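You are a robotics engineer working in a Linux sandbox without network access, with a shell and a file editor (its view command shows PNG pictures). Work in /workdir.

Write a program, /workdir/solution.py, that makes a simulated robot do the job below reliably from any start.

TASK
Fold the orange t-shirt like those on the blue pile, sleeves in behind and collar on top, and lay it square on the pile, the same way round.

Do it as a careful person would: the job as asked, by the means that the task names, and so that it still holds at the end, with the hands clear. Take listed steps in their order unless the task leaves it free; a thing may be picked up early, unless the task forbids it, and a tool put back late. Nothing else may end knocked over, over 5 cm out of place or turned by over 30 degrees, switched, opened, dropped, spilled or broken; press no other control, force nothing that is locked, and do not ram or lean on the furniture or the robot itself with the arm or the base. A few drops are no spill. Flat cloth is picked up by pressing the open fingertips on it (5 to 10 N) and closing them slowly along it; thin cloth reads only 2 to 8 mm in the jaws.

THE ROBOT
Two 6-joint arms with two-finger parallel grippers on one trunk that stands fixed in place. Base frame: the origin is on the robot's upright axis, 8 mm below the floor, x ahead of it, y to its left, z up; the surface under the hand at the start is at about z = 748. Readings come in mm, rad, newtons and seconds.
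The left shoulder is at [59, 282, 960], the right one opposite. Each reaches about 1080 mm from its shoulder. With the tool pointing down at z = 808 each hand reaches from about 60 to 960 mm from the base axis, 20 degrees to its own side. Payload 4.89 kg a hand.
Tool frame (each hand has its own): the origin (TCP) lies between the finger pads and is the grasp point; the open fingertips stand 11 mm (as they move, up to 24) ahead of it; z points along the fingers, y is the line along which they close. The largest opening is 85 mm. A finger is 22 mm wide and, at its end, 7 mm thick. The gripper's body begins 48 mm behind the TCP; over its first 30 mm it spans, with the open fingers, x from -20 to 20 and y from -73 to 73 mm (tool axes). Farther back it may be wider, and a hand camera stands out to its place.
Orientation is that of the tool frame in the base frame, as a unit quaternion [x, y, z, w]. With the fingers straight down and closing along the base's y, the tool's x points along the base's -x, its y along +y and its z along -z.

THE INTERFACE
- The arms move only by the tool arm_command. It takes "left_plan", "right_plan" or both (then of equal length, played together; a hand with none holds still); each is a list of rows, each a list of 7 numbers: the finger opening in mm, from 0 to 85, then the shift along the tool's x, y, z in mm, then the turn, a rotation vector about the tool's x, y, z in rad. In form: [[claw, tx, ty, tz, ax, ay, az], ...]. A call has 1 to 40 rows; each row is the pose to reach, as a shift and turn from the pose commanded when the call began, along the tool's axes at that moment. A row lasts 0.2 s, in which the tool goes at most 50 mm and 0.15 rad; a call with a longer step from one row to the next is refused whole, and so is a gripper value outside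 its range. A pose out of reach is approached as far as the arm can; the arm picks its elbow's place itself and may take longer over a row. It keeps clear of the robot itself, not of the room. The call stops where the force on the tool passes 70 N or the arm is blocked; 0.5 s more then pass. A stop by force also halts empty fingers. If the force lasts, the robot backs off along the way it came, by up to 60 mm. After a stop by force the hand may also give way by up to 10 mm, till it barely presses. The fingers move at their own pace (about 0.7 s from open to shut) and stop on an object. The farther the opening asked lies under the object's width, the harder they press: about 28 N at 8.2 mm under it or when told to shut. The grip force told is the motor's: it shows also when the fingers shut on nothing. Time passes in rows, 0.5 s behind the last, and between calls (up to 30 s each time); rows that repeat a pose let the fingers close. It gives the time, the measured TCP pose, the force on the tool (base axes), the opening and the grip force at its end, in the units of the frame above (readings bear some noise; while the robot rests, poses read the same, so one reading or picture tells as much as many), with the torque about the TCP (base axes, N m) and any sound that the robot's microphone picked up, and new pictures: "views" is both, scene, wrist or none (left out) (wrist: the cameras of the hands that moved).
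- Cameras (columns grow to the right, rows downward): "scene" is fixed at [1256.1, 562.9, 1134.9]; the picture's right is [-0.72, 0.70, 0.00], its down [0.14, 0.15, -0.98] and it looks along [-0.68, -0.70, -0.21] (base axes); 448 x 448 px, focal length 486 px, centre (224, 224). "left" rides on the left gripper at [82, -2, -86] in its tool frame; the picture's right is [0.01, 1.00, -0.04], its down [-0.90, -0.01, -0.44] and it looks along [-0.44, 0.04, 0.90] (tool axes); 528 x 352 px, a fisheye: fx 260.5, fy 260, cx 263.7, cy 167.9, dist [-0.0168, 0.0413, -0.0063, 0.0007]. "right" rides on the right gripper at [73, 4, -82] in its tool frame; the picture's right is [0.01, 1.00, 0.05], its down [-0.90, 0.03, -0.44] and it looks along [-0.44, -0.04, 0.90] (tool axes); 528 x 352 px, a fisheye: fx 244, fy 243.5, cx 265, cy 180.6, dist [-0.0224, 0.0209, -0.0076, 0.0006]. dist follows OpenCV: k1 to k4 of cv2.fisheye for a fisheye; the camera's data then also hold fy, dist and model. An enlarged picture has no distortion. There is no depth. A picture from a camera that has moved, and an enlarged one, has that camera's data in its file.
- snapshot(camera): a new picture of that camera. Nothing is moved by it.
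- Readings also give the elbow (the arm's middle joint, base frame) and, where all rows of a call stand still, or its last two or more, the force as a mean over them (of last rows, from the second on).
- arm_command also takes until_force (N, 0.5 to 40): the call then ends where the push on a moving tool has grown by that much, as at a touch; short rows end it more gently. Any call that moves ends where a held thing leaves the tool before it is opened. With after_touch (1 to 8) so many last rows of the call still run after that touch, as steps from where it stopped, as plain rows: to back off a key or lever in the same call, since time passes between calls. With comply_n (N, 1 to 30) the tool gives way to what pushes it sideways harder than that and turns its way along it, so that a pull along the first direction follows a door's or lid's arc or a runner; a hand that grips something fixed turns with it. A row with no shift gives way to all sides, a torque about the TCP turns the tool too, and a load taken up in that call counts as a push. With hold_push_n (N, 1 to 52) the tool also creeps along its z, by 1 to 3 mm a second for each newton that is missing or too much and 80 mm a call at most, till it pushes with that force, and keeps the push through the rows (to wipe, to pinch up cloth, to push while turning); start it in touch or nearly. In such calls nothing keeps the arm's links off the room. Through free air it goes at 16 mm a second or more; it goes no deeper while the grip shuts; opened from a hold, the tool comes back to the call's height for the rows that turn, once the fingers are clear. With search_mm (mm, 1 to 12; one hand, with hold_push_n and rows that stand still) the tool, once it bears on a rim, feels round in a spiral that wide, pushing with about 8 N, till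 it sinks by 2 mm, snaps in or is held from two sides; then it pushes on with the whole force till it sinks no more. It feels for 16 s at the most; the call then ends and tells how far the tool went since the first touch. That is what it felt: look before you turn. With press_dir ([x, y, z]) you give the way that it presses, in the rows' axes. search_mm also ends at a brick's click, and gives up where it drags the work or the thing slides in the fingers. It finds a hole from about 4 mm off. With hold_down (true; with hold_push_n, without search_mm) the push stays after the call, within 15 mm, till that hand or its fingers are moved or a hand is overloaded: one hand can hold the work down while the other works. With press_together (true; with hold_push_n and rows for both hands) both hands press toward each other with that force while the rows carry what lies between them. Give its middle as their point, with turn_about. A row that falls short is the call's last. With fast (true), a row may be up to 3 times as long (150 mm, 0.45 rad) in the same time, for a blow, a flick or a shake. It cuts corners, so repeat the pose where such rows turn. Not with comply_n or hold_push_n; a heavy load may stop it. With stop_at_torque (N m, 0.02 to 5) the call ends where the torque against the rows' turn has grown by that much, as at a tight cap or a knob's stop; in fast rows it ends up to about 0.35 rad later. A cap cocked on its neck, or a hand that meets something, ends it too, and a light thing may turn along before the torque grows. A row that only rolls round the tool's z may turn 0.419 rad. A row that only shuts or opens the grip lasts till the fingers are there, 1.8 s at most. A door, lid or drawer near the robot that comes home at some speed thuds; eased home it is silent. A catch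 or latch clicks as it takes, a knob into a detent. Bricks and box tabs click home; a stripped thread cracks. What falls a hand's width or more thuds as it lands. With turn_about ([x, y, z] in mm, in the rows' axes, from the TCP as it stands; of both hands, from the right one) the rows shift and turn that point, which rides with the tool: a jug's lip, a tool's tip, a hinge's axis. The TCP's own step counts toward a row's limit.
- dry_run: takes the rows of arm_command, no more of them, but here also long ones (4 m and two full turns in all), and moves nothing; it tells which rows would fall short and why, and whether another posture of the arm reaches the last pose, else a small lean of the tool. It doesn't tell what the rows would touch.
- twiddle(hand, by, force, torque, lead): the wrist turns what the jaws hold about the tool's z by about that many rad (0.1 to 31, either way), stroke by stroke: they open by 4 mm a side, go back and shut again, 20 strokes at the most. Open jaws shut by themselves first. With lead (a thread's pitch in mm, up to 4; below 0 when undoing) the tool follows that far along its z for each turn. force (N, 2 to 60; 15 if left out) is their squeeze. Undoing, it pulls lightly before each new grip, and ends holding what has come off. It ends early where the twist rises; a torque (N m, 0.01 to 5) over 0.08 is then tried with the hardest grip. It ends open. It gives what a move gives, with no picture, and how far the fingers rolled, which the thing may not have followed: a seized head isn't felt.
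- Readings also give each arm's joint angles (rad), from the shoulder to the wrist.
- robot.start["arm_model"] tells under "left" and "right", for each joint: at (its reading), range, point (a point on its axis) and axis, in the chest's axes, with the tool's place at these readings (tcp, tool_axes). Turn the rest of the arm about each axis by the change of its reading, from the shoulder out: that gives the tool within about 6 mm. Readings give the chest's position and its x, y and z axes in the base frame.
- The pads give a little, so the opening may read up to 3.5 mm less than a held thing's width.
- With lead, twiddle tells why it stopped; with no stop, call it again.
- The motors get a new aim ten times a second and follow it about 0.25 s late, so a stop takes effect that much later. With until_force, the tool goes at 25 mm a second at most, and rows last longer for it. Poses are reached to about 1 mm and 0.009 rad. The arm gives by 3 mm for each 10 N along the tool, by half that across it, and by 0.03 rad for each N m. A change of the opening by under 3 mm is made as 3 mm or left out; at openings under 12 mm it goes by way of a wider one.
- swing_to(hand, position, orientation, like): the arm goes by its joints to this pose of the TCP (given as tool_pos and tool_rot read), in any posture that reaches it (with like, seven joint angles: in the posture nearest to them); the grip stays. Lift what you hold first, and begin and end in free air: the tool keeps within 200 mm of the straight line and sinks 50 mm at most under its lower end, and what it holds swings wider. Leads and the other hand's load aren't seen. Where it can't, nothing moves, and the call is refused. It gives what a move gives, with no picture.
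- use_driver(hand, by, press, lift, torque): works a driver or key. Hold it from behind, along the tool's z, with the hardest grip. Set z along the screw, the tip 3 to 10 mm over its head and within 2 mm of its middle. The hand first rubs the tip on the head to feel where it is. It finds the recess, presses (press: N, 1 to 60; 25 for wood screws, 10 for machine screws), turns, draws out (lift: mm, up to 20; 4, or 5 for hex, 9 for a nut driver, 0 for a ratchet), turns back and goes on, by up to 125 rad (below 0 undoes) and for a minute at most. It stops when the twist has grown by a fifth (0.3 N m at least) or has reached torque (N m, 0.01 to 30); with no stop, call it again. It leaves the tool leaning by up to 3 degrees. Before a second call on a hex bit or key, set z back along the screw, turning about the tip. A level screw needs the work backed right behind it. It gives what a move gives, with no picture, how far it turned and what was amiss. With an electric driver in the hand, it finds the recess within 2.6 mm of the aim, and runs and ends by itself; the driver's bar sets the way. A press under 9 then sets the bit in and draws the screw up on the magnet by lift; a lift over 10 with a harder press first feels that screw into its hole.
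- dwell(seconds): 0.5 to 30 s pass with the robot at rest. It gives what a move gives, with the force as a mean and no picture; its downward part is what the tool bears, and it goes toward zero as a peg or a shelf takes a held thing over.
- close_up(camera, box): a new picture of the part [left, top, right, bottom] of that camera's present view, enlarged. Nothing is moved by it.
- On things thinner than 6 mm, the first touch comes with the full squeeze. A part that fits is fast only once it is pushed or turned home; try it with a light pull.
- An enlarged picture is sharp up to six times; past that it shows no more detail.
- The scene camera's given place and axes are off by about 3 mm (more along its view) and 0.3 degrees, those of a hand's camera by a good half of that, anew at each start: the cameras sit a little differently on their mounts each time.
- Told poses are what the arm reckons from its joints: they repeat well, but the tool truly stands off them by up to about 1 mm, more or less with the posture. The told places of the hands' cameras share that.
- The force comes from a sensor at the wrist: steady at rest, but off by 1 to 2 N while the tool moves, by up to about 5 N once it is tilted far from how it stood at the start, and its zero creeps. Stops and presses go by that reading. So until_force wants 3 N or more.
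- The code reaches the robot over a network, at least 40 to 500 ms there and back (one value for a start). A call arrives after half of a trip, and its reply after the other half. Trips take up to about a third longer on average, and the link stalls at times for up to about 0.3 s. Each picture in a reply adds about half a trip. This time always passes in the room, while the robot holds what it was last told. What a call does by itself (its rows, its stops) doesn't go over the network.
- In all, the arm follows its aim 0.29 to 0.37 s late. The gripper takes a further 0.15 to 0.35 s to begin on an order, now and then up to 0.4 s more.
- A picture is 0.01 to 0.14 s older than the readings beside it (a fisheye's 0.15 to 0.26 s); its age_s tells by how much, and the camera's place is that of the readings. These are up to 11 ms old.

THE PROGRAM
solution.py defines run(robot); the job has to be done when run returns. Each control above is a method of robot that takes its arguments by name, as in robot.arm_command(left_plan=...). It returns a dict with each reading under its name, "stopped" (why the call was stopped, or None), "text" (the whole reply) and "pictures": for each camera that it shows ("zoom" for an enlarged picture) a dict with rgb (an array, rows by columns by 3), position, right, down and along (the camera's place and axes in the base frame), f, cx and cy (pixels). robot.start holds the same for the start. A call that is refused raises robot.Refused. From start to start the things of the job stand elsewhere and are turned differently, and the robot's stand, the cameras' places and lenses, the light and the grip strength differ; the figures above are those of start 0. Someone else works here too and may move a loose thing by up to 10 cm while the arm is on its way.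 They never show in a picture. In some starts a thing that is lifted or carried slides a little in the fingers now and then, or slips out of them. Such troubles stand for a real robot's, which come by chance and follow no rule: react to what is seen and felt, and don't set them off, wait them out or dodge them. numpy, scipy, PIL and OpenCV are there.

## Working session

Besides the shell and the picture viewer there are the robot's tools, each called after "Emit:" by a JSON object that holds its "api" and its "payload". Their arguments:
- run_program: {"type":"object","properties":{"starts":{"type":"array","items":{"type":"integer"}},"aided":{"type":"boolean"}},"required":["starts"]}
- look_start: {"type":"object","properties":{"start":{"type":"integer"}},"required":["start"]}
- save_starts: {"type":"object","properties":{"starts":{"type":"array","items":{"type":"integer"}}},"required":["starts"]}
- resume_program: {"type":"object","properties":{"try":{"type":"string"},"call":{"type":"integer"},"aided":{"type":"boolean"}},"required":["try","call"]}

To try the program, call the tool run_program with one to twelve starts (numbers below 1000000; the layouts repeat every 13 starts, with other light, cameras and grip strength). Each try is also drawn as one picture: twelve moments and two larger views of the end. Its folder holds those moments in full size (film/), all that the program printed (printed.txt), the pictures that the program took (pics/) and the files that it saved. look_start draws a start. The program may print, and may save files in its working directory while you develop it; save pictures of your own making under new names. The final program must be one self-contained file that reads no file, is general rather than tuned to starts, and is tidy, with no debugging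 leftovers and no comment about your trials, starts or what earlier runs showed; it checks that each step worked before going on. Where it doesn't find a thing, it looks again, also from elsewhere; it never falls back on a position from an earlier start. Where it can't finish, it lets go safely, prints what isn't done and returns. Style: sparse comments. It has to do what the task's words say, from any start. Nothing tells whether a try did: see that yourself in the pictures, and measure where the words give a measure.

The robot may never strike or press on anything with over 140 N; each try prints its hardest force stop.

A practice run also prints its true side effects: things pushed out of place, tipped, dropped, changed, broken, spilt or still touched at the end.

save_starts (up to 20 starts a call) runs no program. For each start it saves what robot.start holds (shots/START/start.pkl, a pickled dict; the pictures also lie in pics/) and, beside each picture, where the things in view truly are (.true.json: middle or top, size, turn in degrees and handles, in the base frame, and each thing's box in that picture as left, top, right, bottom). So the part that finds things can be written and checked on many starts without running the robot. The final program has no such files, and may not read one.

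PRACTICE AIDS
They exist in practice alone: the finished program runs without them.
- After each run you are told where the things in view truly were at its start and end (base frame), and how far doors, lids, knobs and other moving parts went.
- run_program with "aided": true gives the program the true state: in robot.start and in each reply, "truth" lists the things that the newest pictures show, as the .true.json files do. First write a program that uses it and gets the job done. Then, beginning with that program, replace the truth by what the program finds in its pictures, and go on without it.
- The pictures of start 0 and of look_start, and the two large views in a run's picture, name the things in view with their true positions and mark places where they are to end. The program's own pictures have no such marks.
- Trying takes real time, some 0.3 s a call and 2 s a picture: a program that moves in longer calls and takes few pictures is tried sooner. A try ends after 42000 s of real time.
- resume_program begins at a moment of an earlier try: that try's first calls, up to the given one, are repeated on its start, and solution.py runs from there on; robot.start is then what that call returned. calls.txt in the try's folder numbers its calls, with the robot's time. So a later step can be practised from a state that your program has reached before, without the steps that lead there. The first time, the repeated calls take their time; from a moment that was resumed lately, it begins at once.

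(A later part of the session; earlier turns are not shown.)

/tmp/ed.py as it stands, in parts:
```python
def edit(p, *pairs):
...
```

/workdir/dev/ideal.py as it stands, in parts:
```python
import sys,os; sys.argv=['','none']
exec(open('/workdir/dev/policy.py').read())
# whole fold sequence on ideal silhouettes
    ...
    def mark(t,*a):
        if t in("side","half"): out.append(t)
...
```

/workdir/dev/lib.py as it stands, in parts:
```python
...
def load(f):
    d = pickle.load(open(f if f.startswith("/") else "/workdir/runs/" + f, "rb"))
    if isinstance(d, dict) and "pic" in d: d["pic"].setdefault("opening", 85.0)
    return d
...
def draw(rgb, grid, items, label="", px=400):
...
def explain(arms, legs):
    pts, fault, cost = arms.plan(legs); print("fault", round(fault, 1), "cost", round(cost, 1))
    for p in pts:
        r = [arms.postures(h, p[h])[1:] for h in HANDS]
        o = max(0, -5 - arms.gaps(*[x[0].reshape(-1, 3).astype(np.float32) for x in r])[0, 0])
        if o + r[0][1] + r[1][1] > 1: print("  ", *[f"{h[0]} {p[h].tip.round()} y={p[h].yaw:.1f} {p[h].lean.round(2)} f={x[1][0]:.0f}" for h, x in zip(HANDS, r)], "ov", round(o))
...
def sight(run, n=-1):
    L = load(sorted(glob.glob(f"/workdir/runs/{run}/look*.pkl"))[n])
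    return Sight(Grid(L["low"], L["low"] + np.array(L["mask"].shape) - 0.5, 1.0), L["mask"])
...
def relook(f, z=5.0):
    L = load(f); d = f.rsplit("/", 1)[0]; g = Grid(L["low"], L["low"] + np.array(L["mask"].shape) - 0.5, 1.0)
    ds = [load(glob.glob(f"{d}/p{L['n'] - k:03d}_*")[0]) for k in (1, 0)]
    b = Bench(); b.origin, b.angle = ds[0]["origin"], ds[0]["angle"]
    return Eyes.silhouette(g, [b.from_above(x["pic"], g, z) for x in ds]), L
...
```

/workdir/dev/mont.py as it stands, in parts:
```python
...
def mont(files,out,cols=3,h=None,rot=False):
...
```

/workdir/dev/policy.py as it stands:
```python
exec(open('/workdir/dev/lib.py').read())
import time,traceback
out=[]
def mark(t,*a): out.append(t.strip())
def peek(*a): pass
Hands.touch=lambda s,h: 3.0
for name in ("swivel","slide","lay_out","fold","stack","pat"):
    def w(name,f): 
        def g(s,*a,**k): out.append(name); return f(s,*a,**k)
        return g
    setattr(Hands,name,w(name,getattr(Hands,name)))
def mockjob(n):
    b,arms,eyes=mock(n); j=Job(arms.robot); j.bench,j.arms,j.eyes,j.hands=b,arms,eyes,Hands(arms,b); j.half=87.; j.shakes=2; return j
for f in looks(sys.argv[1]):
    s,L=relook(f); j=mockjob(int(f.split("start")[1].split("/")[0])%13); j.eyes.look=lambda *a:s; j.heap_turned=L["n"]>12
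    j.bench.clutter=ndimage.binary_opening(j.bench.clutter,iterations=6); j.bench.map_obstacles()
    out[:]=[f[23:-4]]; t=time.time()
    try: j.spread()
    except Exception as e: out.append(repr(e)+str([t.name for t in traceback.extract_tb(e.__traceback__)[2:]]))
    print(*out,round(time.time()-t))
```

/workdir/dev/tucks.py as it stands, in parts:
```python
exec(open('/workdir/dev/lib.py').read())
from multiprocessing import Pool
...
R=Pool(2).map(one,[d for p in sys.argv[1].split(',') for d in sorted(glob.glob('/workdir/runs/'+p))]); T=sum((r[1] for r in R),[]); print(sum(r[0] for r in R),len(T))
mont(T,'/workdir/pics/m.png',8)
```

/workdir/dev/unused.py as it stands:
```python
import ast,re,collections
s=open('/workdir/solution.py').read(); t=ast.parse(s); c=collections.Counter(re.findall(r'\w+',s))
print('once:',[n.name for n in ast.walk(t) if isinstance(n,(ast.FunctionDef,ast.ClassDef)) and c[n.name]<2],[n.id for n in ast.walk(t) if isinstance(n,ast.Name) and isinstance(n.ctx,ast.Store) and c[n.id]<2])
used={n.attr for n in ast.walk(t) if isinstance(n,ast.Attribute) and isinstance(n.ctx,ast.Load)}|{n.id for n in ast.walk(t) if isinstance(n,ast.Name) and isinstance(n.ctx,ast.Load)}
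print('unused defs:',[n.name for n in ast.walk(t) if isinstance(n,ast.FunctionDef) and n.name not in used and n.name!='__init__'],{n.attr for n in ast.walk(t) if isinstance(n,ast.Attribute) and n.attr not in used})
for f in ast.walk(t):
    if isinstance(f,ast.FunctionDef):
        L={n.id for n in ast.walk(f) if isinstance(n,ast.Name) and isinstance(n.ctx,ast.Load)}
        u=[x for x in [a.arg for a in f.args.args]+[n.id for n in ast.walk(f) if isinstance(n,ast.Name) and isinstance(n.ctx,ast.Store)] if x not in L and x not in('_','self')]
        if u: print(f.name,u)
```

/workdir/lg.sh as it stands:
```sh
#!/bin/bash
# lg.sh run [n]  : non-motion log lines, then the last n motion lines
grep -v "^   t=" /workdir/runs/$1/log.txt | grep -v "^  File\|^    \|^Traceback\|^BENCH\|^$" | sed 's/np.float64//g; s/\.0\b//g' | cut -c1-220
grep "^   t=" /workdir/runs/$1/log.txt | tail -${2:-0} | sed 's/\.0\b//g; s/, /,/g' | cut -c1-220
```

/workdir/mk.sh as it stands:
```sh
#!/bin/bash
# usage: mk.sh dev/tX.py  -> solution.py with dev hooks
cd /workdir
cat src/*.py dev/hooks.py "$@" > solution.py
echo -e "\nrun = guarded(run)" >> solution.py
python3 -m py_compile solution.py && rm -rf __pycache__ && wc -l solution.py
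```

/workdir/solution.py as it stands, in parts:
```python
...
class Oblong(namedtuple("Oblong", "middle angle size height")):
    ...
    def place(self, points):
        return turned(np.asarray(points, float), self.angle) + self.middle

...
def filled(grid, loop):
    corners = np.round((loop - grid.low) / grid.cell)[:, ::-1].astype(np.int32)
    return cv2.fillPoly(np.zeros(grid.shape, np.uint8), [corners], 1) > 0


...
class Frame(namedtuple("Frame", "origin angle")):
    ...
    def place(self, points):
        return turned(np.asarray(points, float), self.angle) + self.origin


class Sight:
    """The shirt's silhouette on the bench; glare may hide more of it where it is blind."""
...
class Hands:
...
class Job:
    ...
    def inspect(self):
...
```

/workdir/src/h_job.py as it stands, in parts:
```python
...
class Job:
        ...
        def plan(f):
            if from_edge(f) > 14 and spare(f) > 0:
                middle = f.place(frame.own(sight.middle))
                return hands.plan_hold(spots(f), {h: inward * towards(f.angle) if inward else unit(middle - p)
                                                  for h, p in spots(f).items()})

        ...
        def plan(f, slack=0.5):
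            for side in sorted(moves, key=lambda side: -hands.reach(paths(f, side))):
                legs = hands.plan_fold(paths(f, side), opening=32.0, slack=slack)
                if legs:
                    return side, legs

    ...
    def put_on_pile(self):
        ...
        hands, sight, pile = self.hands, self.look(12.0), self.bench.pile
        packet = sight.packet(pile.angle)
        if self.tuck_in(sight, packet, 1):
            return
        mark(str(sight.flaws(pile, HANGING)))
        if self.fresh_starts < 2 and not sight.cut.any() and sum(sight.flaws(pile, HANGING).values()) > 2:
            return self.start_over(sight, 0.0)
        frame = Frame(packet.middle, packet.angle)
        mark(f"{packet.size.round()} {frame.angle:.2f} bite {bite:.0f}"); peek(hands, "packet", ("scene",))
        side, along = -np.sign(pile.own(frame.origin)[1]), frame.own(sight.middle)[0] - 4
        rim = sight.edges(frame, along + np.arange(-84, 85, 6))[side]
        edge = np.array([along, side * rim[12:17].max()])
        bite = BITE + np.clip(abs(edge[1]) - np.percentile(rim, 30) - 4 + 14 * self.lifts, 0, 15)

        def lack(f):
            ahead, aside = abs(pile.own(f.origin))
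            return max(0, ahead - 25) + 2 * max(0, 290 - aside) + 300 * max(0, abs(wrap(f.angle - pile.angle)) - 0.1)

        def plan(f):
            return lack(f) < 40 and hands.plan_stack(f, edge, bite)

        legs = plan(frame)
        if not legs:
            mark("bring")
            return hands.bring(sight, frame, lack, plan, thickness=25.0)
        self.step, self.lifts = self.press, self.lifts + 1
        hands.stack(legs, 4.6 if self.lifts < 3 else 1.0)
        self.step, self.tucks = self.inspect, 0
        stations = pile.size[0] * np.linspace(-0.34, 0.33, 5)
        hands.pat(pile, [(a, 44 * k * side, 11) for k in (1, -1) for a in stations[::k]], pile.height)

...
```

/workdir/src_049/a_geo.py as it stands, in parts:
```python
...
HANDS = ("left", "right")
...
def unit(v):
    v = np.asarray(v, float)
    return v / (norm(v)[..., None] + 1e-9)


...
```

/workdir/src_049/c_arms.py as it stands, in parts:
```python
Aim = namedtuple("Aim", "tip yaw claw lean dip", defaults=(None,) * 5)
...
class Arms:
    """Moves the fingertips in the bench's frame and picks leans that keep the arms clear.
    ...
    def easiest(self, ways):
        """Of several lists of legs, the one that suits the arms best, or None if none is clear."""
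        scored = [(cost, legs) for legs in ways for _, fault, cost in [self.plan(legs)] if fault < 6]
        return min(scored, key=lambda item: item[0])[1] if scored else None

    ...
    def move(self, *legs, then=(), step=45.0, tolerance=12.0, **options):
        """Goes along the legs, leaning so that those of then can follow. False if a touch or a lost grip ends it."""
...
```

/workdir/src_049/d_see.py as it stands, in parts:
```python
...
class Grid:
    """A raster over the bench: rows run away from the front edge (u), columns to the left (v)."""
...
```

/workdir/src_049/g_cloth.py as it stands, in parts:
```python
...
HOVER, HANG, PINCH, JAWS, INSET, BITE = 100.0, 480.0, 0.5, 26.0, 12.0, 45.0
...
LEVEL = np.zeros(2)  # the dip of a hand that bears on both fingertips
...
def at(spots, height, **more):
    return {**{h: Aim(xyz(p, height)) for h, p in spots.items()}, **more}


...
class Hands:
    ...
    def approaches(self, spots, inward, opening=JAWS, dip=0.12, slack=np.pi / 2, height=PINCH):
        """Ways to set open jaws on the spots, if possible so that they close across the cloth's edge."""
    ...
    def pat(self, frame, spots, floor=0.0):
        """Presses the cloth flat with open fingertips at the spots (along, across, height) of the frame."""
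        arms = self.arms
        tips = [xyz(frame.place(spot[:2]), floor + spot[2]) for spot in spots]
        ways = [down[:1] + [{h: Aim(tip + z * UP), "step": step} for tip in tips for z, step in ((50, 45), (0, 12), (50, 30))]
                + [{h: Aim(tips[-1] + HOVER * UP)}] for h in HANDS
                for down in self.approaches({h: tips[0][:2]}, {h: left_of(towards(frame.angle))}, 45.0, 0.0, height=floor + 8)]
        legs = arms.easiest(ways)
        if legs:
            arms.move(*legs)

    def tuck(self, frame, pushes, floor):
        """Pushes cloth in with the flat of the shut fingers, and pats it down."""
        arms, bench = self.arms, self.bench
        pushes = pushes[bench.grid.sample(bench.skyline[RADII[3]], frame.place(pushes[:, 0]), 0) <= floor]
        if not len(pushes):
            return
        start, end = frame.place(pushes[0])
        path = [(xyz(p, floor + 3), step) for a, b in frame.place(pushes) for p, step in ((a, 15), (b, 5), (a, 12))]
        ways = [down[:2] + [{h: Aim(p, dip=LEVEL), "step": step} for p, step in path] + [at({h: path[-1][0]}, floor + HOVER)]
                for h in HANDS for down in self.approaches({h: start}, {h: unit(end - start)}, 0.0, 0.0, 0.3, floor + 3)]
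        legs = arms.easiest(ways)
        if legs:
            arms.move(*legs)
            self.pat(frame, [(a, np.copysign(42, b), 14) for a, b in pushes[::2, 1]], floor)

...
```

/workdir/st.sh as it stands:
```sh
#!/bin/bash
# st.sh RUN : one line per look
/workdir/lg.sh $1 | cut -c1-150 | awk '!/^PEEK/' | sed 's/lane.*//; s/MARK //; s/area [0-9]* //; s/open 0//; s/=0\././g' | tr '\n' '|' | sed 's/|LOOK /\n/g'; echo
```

Emit:
{"api": "run_program", "payload": {"starts": [1001,1004,1009,171,172,173,174,175,176,178,180,183], "aided": true}}

```text
start 1001: the program ran to its end; ended at 406 s after 161 calls; force stops 0; side effects: none; picture: runs/049_start1001/film.png
truly, at the start (base frame, mm): orange t-shirt middle [906.0, -282.0, 774.0], its own corners (two of the hem, then the upper outer ends) [[920.0, -295.0, 749.0], [911.0, -229.0, 749.0], [904.0, -187.0, 753.0], [938.0, -375.0, 749.0]], the middle of its top edge [950.0, -176.0, 749.0], 24% lying open; shade ring middle [767.0, 145.0, 757.0], turned 34.0 degrees; folded blue t-shirt middle [751.0, -605.0, 779.0], turned -101.0 degrees
truly, at the end (base frame, mm): orange t-shirt middle [836.0, -169.0, 760.0], its own corners (two of the hem, then the upper outer ends) [[910.0, -174.0, 763.0], [906.0, -208.0, 763.0], [828.0, -252.0, 753.0], [864.0, -195.0, 757.0]], the middle of its top edge [951.0, -194.0, 757.0], 27% lying open
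EXC UnboundLocalError cannot access local variable 'bite' where it is not associated with a value ['run:1659', 'put_on_pile:1587']

start 1004: the program ran to its end; ended at 343 s after 141 calls; force stops 0; side effects: none; picture: runs/049_start1004/film.png
truly, at the start (base frame, mm): orange t-shirt middle [759.0, 43.0, 773.0], its own corners (two of the hem, then the upper outer ends) [[778.0, 43.0, 748.0], [728.0, 87.0, 748.0], [695.0, 114.0, 752.0], [845.0, -5.0, 748.0]], the middle of its top edge [722.0, 152.0, 748.0], 24% lying open; shade ring middle [565.0, 413.0, 756.0], turned 20.0 degrees; shade ring middle [687.0, 388.0, 756.0], turned -22.0 degrees; enamel shade middle [648.0, 552.0, 760.0], turned 16.0 degrees; shade ring middle [801.0, 478.0, 756.0], turned -45.0 degrees; folded blue t-shirt middle [845.0, -293.0, 778.0], turned -78.0 degrees; folded blue t-shirt middle [857.0, -299.0, 757.0], turned -81.0 degrees
truly, at the end (base frame, mm): orange t-shirt middle [777.0, 227.0, 761.0], its own corners (two of the hem, then the upper outer ends) [[847.0, 253.0, 758.0], [864.0, 227.0, 754.0], [824.0, 215.0, 756.0], [828.0, 196.0, 765.0]], the middle of its top edge [882.0, 254.0, 752.0], 26% lying open
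EXC UnboundLocalError cannot access local variable 'bite' where it is not associated with a value ['run:1659', 'put_on_pile:1587']

start 1009: the program ran to its end; ended at 1019 s after 377 calls; force stops 0; side effects: none; picture: runs/049_start1009/film.png
truly, at the start (base frame, mm): orange t-shirt middle [782.0, -23.0, 759.0], its own corners (two of the hem, then the upper outer ends) [[798.0, -33.0, 734.0], [774.0, 30.0, 735.0], [758.0, 69.0, 739.0], [835.0, -106.0, 734.0]], the middle of its top edge [800.0, 90.0, 735.0], 24% lying open; shade ring middle [622.0, 357.0, 742.0], turned 18.0 degrees; shade ring middle [708.0, 350.0, 742.0], turned -30.0 degrees; folded blue t-shirt middle [866.0, -331.0, 764.0], turned -78.0 degrees; enamel shade middle [617.0, 502.0, 746.0], turned 47.0 degrees
truly, at the end (base frame, mm): orange t-shirt middle [796.0, 201.0, 745.0], its own corners (two of the hem, then the upper outer ends) [[871.0, 227.0, 744.0], [873.0, 175.0, 744.0], [837.0, 173.0, 742.0], [750.0, 288.0, 735.0]], the middle of its top edge [907.0, 235.0, 739.0], 26% lying open
The fold is not neat enough; opening the shirt again.
EXC UnboundLocalError cannot access local variable 'bite' where it is not associated with a value ['run:1659', 'put_on_pile:1587']

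start 171: the program ran to its end; ended at 432 s after 161 calls; force stops 0; side effects: none; picture: runs/049_start171/film.png
truly, at the start (base frame, mm): orange t-shirt middle [771.0, 229.0, 768.0], its own corners (two of the hem, then the upper outer ends) [[789.0, 233.0, 744.0], [730.0, 263.0, 744.0], [692.0, 282.0, 748.0], [866.0, 203.0, 743.0]], the middle of its top edge [708.0, 326.0, 744.0], 24% lying open; shade ring middle [449.0, 487.0, 751.0], turned 21.0 degrees; shade ring middle [575.0, 554.0, 751.0], turned 86.0 degrees; enamel shade middle [468.0, 665.0, 756.0], turned 78.0 degrees; shade ring middle [629.0, 621.0, 751.0], turned 16.0 degrees
truly, at the end (base frame, mm): orange t-shirt middle [738.0, 287.0, 756.0], its own corners (two of the hem, then the upper outer ends) [[799.0, 322.0, 751.0], [819.0, 293.0, 750.0], [768.0, 326.0, 759.0], [733.0, 341.0, 753.0]], the middle of its top edge [827.0, 327.0, 744.0], 25% lying open
EXC UnboundLocalError cannot access local variable 'bite' where it is not associated with a value ['run:1659', 'put_on_pile:1587']

start 172: the program ran to its end; ended at 368 s after 141 calls; force stops 0; side effects: none; picture: runs/049_start172/film.png
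truly, at the start (base frame, mm): orange t-shirt middle [759.0, 43.0, 773.0], its own corners (two of the hem, then the upper outer ends) [[778.0, 43.0, 748.0], [728.0, 87.0, 748.0], [695.0, 114.0, 752.0], [845.0, -5.0, 748.0]], the middle of its top edge [722.0, 152.0, 748.0], 24% lying open; shade ring middle [565.0, 413.0, 756.0], turned 20.0 degrees; shade ring middle [687.0, 388.0, 756.0], turned -22.0 degrees
truly, at the end (base frame, mm): orange t-shirt middle [785.0, 217.0, 760.0], its own corners (two of the hem, then the upper outer ends) [[848.0, 235.0, 754.0], [856.0, 214.0, 755.0], [826.0, 260.0, 758.0], [829.0, 187.0, 760.0]], the middle of its top edge [898.0, 243.0, 749.0], 27% lying open
EXC UnboundLocalError cannot access local variable 'bite' where it is not associated with a value ['run:1659', 'put_on_pile:1587']

start 173: the program ran to its end; ended at 474 s after 181 calls; force stops 0; side effects: none; picture: runs/049_start173/film.png
truly, at the start (base frame, mm): orange t-shirt middle [850.0, -173.0, 771.0], its own corners (two of the hem, then the upper outer ends) [[869.0, -177.0, 747.0], [829.0, -124.0, 747.0], [803.0, -90.0, 751.0], [924.0, -239.0, 746.0]], the middle of its top edge [838.0, -58.0, 747.0], 24% lying open; shade ring middle [703.0, 231.0, 754.0], turned 40.0 degrees; folded blue t-shirt middle [742.0, -498.0, 777.0], turned -95.0 degrees; shade ring middle [776.0, 200.0, 754.0], turned -41.0 degrees; folded blue t-shirt middle [752.0, -506.0, 755.0], turned -97.0 degrees; enamel shade middle [780.0, 347.0, 758.0], turned 40.0 degrees; shade ring middle [888.0, 196.0, 754.0], turned -14.0 degrees
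truly, at the end (base frame, mm): orange t-shirt middle [788.0, -262.0, 758.0], its own corners (two of the hem, then the upper outer ends) [[872.0, -243.0, 756.0], [859.0, -278.0, 756.0], [813.0, -333.0, 754.0], [785.0, -173.0, 747.0]], the middle of its top edge [906.0, -262.0, 747.0], 26% lying open
Setback: the right hand holds no cloth
EXC UnboundLocalError cannot access local variable 'bite' where it is not associated with a value ['run:1659', 'put_on_pile:1587']

start 174: the program ran to its end; ended at 391 s after 145 calls; force stops 0; side effects: none; picture: runs/049_start174/film.png
truly, at the start (base frame, mm): orange t-shirt middle [846.0, -219.0, 767.0], its own corners (two of the hem, then the upper outer ends) [[856.0, -235.0, 742.0], [865.0, -169.0, 743.0], [870.0, -127.0, 747.0], [853.0, -317.0, 742.0]], the middle of its top edge [917.0, -128.0, 743.0], 24% lying open; shade ring middle [749.0, 100.0, 750.0], turned -4.0 degrees; enamel shade middle [822.0, 249.0, 754.0], turned -7.0 degrees; shade ring middle [892.0, 147.0, 750.0], turned -66.0 degrees; folded blue t-shirt middle [679.0, -598.0, 772.0], turned -103.0 degrees
truly, at the end (base frame, mm): orange t-shirt middle [789.0, -227.0, 754.0], its own corners (two of the hem, then the upper outer ends) [[859.0, -244.0, 751.0], [853.0, -284.0, 751.0], [756.0, -317.0, 754.0], [818.0, -153.0, 751.0]], the middle of its top edge [905.0, -267.0, 743.0], 27% lying open
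Setback: the right hand holds no cloth
EXC UnboundLocalError cannot access local variable 'bite' where it is not associated with a value ['run:1659', 'put_on_pile:1587']

start 175: the program ran to its end; ended at 323 s after 134 calls; force stops 0; side effects: none; picture: runs/049_start175/film.png
truly, at the start (base frame, mm): orange t-shirt middle [749.0, 13.0, 767.0], its own corners (two of the hem, then the upper outer ends) [[763.0, 0.0, 743.0], [752.0, 66.0, 743.0], [744.0, 107.0, 747.0], [785.0, -79.0, 742.0]], the middle of its top edge [789.0, 120.0, 743.0], 24% lying open; folded blue t-shirt middle [714.0, -375.0, 773.0], turned -98.0 degrees; folded blue t-shirt middle [724.0, -384.0, 751.0], turned -100.0 degrees; shade ring middle [788.0, 353.0, 750.0], turned 18.0 degrees; shade ring middle [713.0, 406.0, 750.0], turned 23.0 degrees; shade ring middle [863.0, 375.0, 750.0], turned 17.0 degrees; enamel shade middle [790.0, 490.0, 755.0], turned -9.0 degrees
truly, at the end (base frame, mm): orange t-shirt middle [815.0, 46.0, 756.0], its own corners (two of the hem, then the upper outer ends) [[886.0, 48.0, 756.0], [882.0, 20.0, 750.0], [856.0, 75.0, 765.0], [841.0, 106.0, 756.0]], the middle of its top edge [937.0, 41.0, 745.0], 27% lying open
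EXC UnboundLocalError cannot access local variable 'bite' where it is not associated with a value ['run:1659', 'put_on_pile:1587']

start 176: the program ran to its end; ended at 379 s after 152 calls; force stops 0; side effects: none; picture: runs/049_start176/film.png
truly, at the start (base frame, mm): orange t-shirt middle [786.0, 75.0, 775.0], its own corners (two of the hem, then the upper outer ends) [[804.0, 70.0, 750.0], [767.0, 125.0, 750.0], [742.0, 159.0, 754.0], [857.0, 6.0, 750.0]], the middle of its top edge [778.0, 190.0, 750.0], 24% lying open; shade ring middle [641.0, 442.0, 758.0], turned -38.0 degrees; shade ring middle [721.0, 385.0, 758.0], turned 4.0 degrees; folded blue t-shirt middle [834.0, -314.0, 780.0], turned -82.0 degrees; enamel shade middle [697.0, 543.0, 762.0], turned 50.0 degrees; folded blue t-shirt middle [845.0, -321.0, 759.0], turned -85.0 degrees; shade ring middle [827.0, 419.0, 758.0], turned 1.0 degrees
truly, at the end (base frame, mm): orange t-shirt middle [809.0, 194.0, 761.0], its own corners (two of the hem, then the upper outer ends) [[886.0, 194.0, 761.0], [883.0, 160.0, 756.0], [816.0, 121.0, 758.0], [859.0, 263.0, 756.0]], the middle of its top edge [923.0, 182.0, 751.0], 27% lying open
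EXC UnboundLocalError cannot access local variable 'bite' where it is not associated with a value ['run:1659', 'put_on_pile:1587']

start 178: the program ran to its end; ended at 365 s after 145 calls; force stops 0; side effects: none; picture: runs/049_start178/film.png
truly, at the start (base frame, mm): orange t-shirt middle [767.0, 367.0, 761.0], its own corners (two of the hem, then the upper outer ends) [[786.0, 367.0, 736.0], [734.0, 408.0, 736.0], [700.0, 434.0, 740.0], [856.0, 323.0, 736.0]], the middle of its top edge [725.0, 474.0, 736.0], 24% lying open; shade ring middle [439.0, 594.0, 744.0], turned -26.0 degrees; shade ring middle [506.0, 643.0, 744.0], turned 59.0 degrees; enamel shade middle [376.0, 749.0, 748.0], turned 24.0 degrees; shade ring middle [564.0, 694.0, 744.0], turned 1.0 degrees
truly, at the end (base frame, mm): orange t-shirt middle [712.0, 280.0, 748.0], its own corners (two of the hem, then the upper outer ends) [[776.0, 330.0, 743.0], [785.0, 298.0, 739.0], [707.0, 304.0, 753.0], [697.0, 331.0, 744.0]], the middle of its top edge [808.0, 347.0, 737.0], 26% lying open
EXC UnboundLocalError cannot access local variable 'bite' where it is not associated with a value ['run:1659', 'put_on_pile:1587']

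start 180: the program ran to its end; ended at 328 s after 131 calls; force stops 0; side effects: none; picture: runs/049_start180/film.png
truly, at the start (base frame, mm): orange t-shirt middle [828.0, -228.0, 756.0], its own corners (two of the hem, then the upper outer ends) [[847.0, -231.0, 731.0], [801.0, -182.0, 732.0], [772.0, -152.0, 736.0], [909.0, -286.0, 731.0]], the middle of its top edge [802.0, -116.0, 732.0], 24% lying open; shade ring middle [672.0, 166.0, 739.0], turned 30.0 degrees; shade ring middle [749.0, 166.0, 739.0], turned 0.0 degrees; folded blue t-shirt middle [739.0, -555.0, 761.0], turned -92.0 degrees; folded blue t-shirt middle [750.0, -563.0, 740.0], turned -95.0 degrees; enamel shade middle [738.0, 314.0, 743.0], turned -4.0 degrees; shade ring middle [878.0, 218.0, 739.0], turned -39.0 degrees
truly, at the end (base frame, mm): orange t-shirt middle [791.0, -155.0, 744.0], its own corners (two of the hem, then the upper outer ends) [[864.0, -161.0, 746.0], [866.0, -185.0, 738.0], [839.0, -137.0, 752.0], [848.0, -137.0, 761.0]], the middle of its top edge [871.0, -183.0, 756.0], 24% lying open
EXC UnboundLocalError cannot access local variable 'bite' where it is not associated with a value ['run:1659', 'put_on_pile:1587']

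start 183: the program ran to its end; ended at 365 s after 157 calls; force stops 0; side effects: none; picture: runs/049_start183/film.png
truly, at the start (base frame, mm): orange t-shirt middle [824.0, -248.0, 760.0], its own corners (two of the hem, then the upper outer ends) [[830.0, -265.0, 736.0], [851.0, -202.0, 736.0], [864.0, -162.0, 740.0], [811.0, -346.0, 736.0]], the middle of its top edge [910.0, -172.0, 736.0], 24% lying open; folded blue t-shirt middle [590.0, -539.0, 766.0], turned -130.0 degrees; folded blue t-shirt middle [593.0, -552.0, 745.0], turned -133.0 degrees
truly, at the end (base frame, mm): orange t-shirt middle [733.0, -278.0, 749.0], its own corners (two of the hem, then the upper outer ends) [[806.0, -291.0, 747.0], [795.0, -324.0, 748.0], [778.0, -259.0, 749.0], [773.0, -279.0, 742.0]], the middle of its top edge [829.0, -343.0, 745.0], 26% lying open
EXC UnboundLocalError cannot access local variable 'bite' where it is not associated with a value ['run:1659', 'put_on_pile:1587']
```

```bash
cd /workdir; cd dev; python3 - <<'E'
from ed import edit
edit('h_job.py',(''' bite {bite:.0f}")''','''")'''),('''        self.step, self.lifts = self.press''','''        mark(f"bite {bite:.0f}")
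        self.step, self.lifts = self.press'''))
E
cd ..; N="[0,1]" python3 dev/ideal.py | cut -c1-200; cat > dev/lasts.py <<'E'
# lasts.py RUNPAT : packet looks on the bench
exec(open('/workdir/dev/lib.py').read())
T=[]
for d in sorted(glob.glob('/workdir/runs/'+sys.argv[1])):
    for f in sorted(glob.glob(d+'/look*.pkl')):
        L=load(f); m=glob.glob(f.replace('look','mark'))
        if not m: continue
        items,txt=load(m[0])
        if '{' not in txt and 'tuck' not in txt: continue
        s,_=relook(f,12.0); i=(s.middle-160-s.grid.low).astype(int).clip(0); g=Grid(s.grid.low+i,s.grid.low+i+319.5,1.0)
        T.append(draw(s.views[1][0][i[0]:i[0]+320,i[1]:i[1]+320],g,[(s.outline,(0,255,0),1)]+items,f"{d.split('start')[1]}/{L['n']}\n{txt[:34]}",250))
mont(T,'/workdir/pics/m.png',7)
E
python3 dev/lasts.py '049*' && echo ok
```

```text
0 50.0 2h[ -3. 140.]-5 side 2h[ -3. -35.]-5 side pat 1h[ 47. -37.]-5 half 288 pat 1h[-174.   26.]-5 stack [ 0. -0.][0.  0.2] pat 16
1 16.0 side 2h[  25. -109.]0 side pat half 288 pat 1h[-206.  -61.]0 stack [ 0.1 -0.3][0.1 0.1] pat 14
ok
```

View /workdir/pics/m.png

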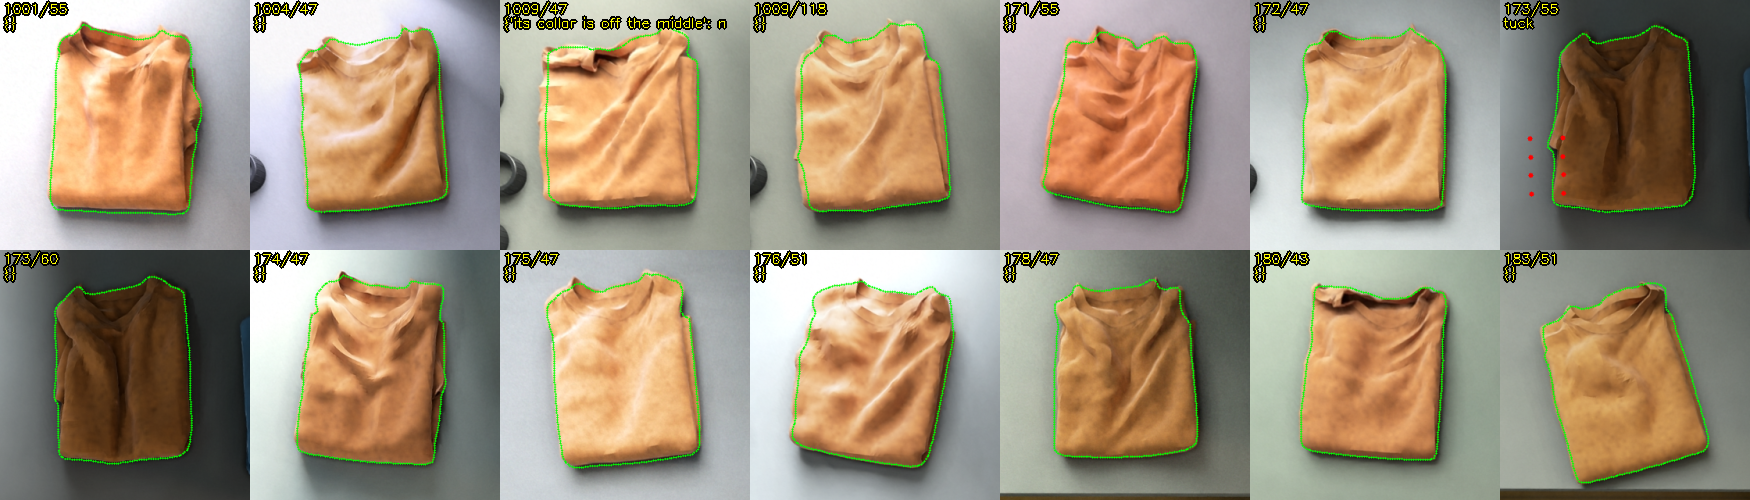

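```bash
cd /workdir; for r in 1009 173 174; do echo == $r; ./st.sh 049_start$r | cut -c1-130; done
```

```text
== 1009
LOOK 12 .24 top 72 |m.18 h.00 s.50 n.17 t=-155
16 .25 top 56 |m.19 h.00 s.50 n.12 t=-257|hold 0
20 .83 top 26 |m.49 h.91 s=1.00 n.15 t=-24|hold 1
24 .92 top 24 |m.78 h=1.00 s.90 n.08 t=18|side
28 .74 top 30 |[3,2,-3,-7,-8][(93.5)]|bring
32 .74 top 25 |[10,6,3,-3,-6][(102.5)]|side
36 .5 top 29 |[-3,-4,-3,-10,-13][(125.5),(75.5)]|half|drift [-25.   2.]
42 .26 top 39 |[232. 198.] -0.02 0.86
47 .26 top 39 |{'its collar is off the middle': (3.4371687197301526)}
51 .23 top 59 |m.22 h.00 s.55 n.24 t=-315
55 .23 top 57 |m.23 h.00 s.50 n.23 t=-108|hold 0
59 .41 top 38 |m.24 h.48 s.00 n.00 t=-154|hold 0
63 .4 top 34 |m.34 h.08 s.50 n.15 t=-150|hold 0
67 .41 top 33 |m.33 h.07 s.50 n.08 t=-206|hold 0
71 .71 top 31 |m.37 h.27 s.85 n.21 t=-95|hold -1
75 .92 top 21 |m.72 h.99 s.91 n.07 t=7|hold 1
79 .94 top 32 |m.81 h=1.00 s=1.00 n.71 t=23
83 .93 top 30 |m.76 h=1.00 s=1.00 n.18 t=19
87 .84 top 31 |m.47 h.92 s.90 n.10 t=-4
91 .81 top 29 |m.47 h.80 s.99 n.11 t=-14|hold 1
95 .92 top 27 |m.82 h=1.00 s=1.00 n.09 t=23|side
99 .7 top 30 |[-8,-10,-14,-14,-15][(88.5)]|bring
103 .73 top 29 |[-2,-3,-7,-9,-10][(99.5)]|side
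107 .49 top 32 |[-6,-8,-9,-14,-14][(93.5),(85.5)]|half|drift [-20.   6.]
113 .26 top 35 |[233. 192.] 0.07 0.88
118 .26 top 32 |{}|UnboundLocalError: cannot access local variable 'bite' where it is not associated with a value|
== 173
LOOK 12 .24 top 72 |m.19 h.00 s.50 n.19 t=-229
16 .24 top 59 |m.19 h.00 s.50 n.15 t=-262|hold 0
20 .28 top 64 |m.19 h.00 s.62 n.30 t=-125|hold 0
24 .44 top 46 |m.28 h.56 s.00 n.00 t=-140|hold 0
28 .79 top 40 |m.61 h.96 s.73 n.00 t=-54|hold 1
32 .91 top 22 |m.76 h=1.00 s=1.00 n.10 t=17|side
36 .7 top 37 |[-6,-8,-9,-14,-15][(93.5)]|bring
40 .7 top 36 |[-3,-3,-4,-6,-7][(97.5)]|side
44 .5 top 37 |[-1,-2,-5,-9,-12][(97.5),(88.5)]|half|drift [-16.  10.]
50 .26 top 41 |[234. 188.] 0.03 0.87
55 .26 top 37 |tuck
60 .26 top 38 |{}|UnboundLocalError: cannot access local variable 'bite' where it is not associated with a value|
== 174
LOOK 12 .24 top 72 |m.19 h.00 s.50 n.16 t=-200
16 .25 top 59 |m.19 h.00 s.50 n.09 t=-253|hold 0|   SETBACK stopped in row 4 (right hand): the held thing left the tool; the comma
20 .36 top 70 |m.26 h.00 s.64 n.12 t=-92|hold 0
24 .76 top 26 |m.65 h.95 s.17 n.00 t=-42|hold 1
28 .96 top 24 |m.85 h=1.00 s=1.00 n.11 t=23|side
32 .72 top 39 |[-7,-6,-10,-10,-15][(90.5)]|side
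36 .49 top 32 |[-10,-8,-11,-11,-11][(88.5),(86.5)]|half|drift [-19.   7.]
42 .27 top 44 |[235. 185.] -0.11 0.90
47 .27 top 36 |{}|UnboundLocalError: cannot access local variable 'bite' where it is not associated with a value|
```

```bash
cd /workdir; ./mk.sh; python3 -m pyflakes solution.py 2>&1 | head; cat > dev/x.py <<'E'
exec(open('/workdir/dev/policy.py').read().split('for f in looks')[0])
def final(*a): pass
for n in range(13):
    j=mockjob(n); p=j.bench.pile; out[:]=[n]
    f=Hands.tuck
    s=None; g=Grid(p.middle-260,p.middle+260,1.0)
    loop=[(-110,-92),(-20,-92),(-15,-112),(30,-110),(40,-92),(95,-92),(100,-55),(110,-49),(98,-30),(97,0),(98,30),(110,49),(100,55),(95,112),(0,108),(-10,92),(-110,92)]
    s=Sight(g,filled(g,p.place(loop))); j.eyes.look_on_pile=lambda:(s,False); t=time.time()
    try: j.inspect()
    except Exception as e: out.append(repr(e)+str([t.name for t in traceback.extract_tb(e.__traceback__)[1:]]))
    print(*out,j.step and j.step.__name__,j.arms.robot.rows,round(time.time()-t))
E
python3 dev/x.py
```

```text
1794 solution.py
python3.13: No module named pyflakes
0 tuck pat pat inspect 245 2
1 tuck pat inspect 143 1
2 tuck pat pat inspect 220 2
3 tuck pat pat inspect 256 2
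4 tuck pat pat inspect 256 2
5 tuck pat pat inspect 248 2
6 tuck pat pat inspect 298 2
7 tuck pat inspect 143 1
8 tuck pat pat inspect 242 2
9 tuck pat pat inspect 274 2
10 tuck pat pat inspect 232 2
11 tuck pat pat inspect 210 2
12 tuck pat pat inspect 207 2
```

```bash
cd /workdir; cat > dev/x2.py <<'E'
src=open('/workdir/dev/x.py').read().replace('range(13)','(1,7)')
pre,post=src.split('def final')
exec(pre)
_e=Arms.easiest
def e(self,ways):
    r=_e(self,ways)
    if r is None:
        print([round(self.plan(w)[1]) for w in ways]); w=min(ways,key=lambda w:self.plan(w)[1]); explain(self,w[:5])
    return r
Arms.easiest=e
exec('def final'+post)
E
python3 dev/x2.py | cut -c1-220
```

```text
[115, 110, 30, 48]
fault 30.3 cost 186.2
   l [-597.  272.  330.] y=1.2 [0. 0.] f=0 r [ 186. -507.   72.] y=2.9 [ 0.42 -0.27] f=27 ov 0
   l [-597.  272.  330.] y=1.2 [0. 0.] f=0 r [ 186. -507.   44.] y=2.9 [ 0.42 -0.27] f=30 ov 0
   l [-597.  272.  330.] y=1.2 [0. 0.] f=0 r [ 184. -459.   44.] y=2.9 [ 0.42 -0.27] f=2 ov 0
   l [-597.  272.  330.] y=1.2 [0. 0.] f=0 r [ 186. -507.   44.] y=2.9 [ 0.42 -0.27] f=30 ov 0
1 tuck pat inspect 143 2
[145, 154, 10, 7]
fault 0.0 cost 2.2
7 tuck pat inspect 143 2
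```

```bash
cd /workdir/dev; python3 - <<'E'
from ed import edit
edit('g_cloth.py',(('''        ways = [down[:2] + [{h: Aim(p, dip=LEVEL), "step": step} for p, step in path]''','''        legs = arms.easiest(ways)
        if legs:
            arms.move(*legs)
            self.pat('''),'''        ways = [[*down[:2], *({h: down[2][h]._replace(tip=p), "step": step} for p, step in path),
                 at({h: path[-1][0]}, floor + HOVER)] for h in HANDS for dip in (0.0, -0.25, -0.45)
                for down in self.approaches({h: start}, {h: unit(end - start)}, 0.0, dip, 0.3, floor + 3)]
'''))
E
cd ..; python3 dev/x.py | tr '\n' ';'; python3 dev/unused.py 2>&1 | tail -5
```

```text
0 tuck pat pat inspect 231 3;1 tuck pat pat inspect 233 3;2 tuck pat pat inspect 220 3;3 tuck pat pat inspect 246 3;4 tuck pat pat inspect 249 4;5 tuck pat pat inspect 252 4;6 tuck pat pat inspect 244 3;7 tuck pat pat inspect 250 3;8 tuck pat pat inspect 228 3;9 tuck pat pat inspect 274 3;10 tuck pat pat inspect 249 3;11 tuck pat pat inspect 210 3;12 tuck pat pat inspect 207 3;once: ['save_map', 'restore', '__getattr__'] []
unused defs: ['save_map', 'restore', '__getattr__'] {'truth'}
__getattr__ ['s']
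```

```bash
cd /workdir; ./mk.sh; rm -rf src_049 src_050; cp -r src src_050; cp dev/x.py dev/tuckreach.py
```

```text
1795 solution.py
```

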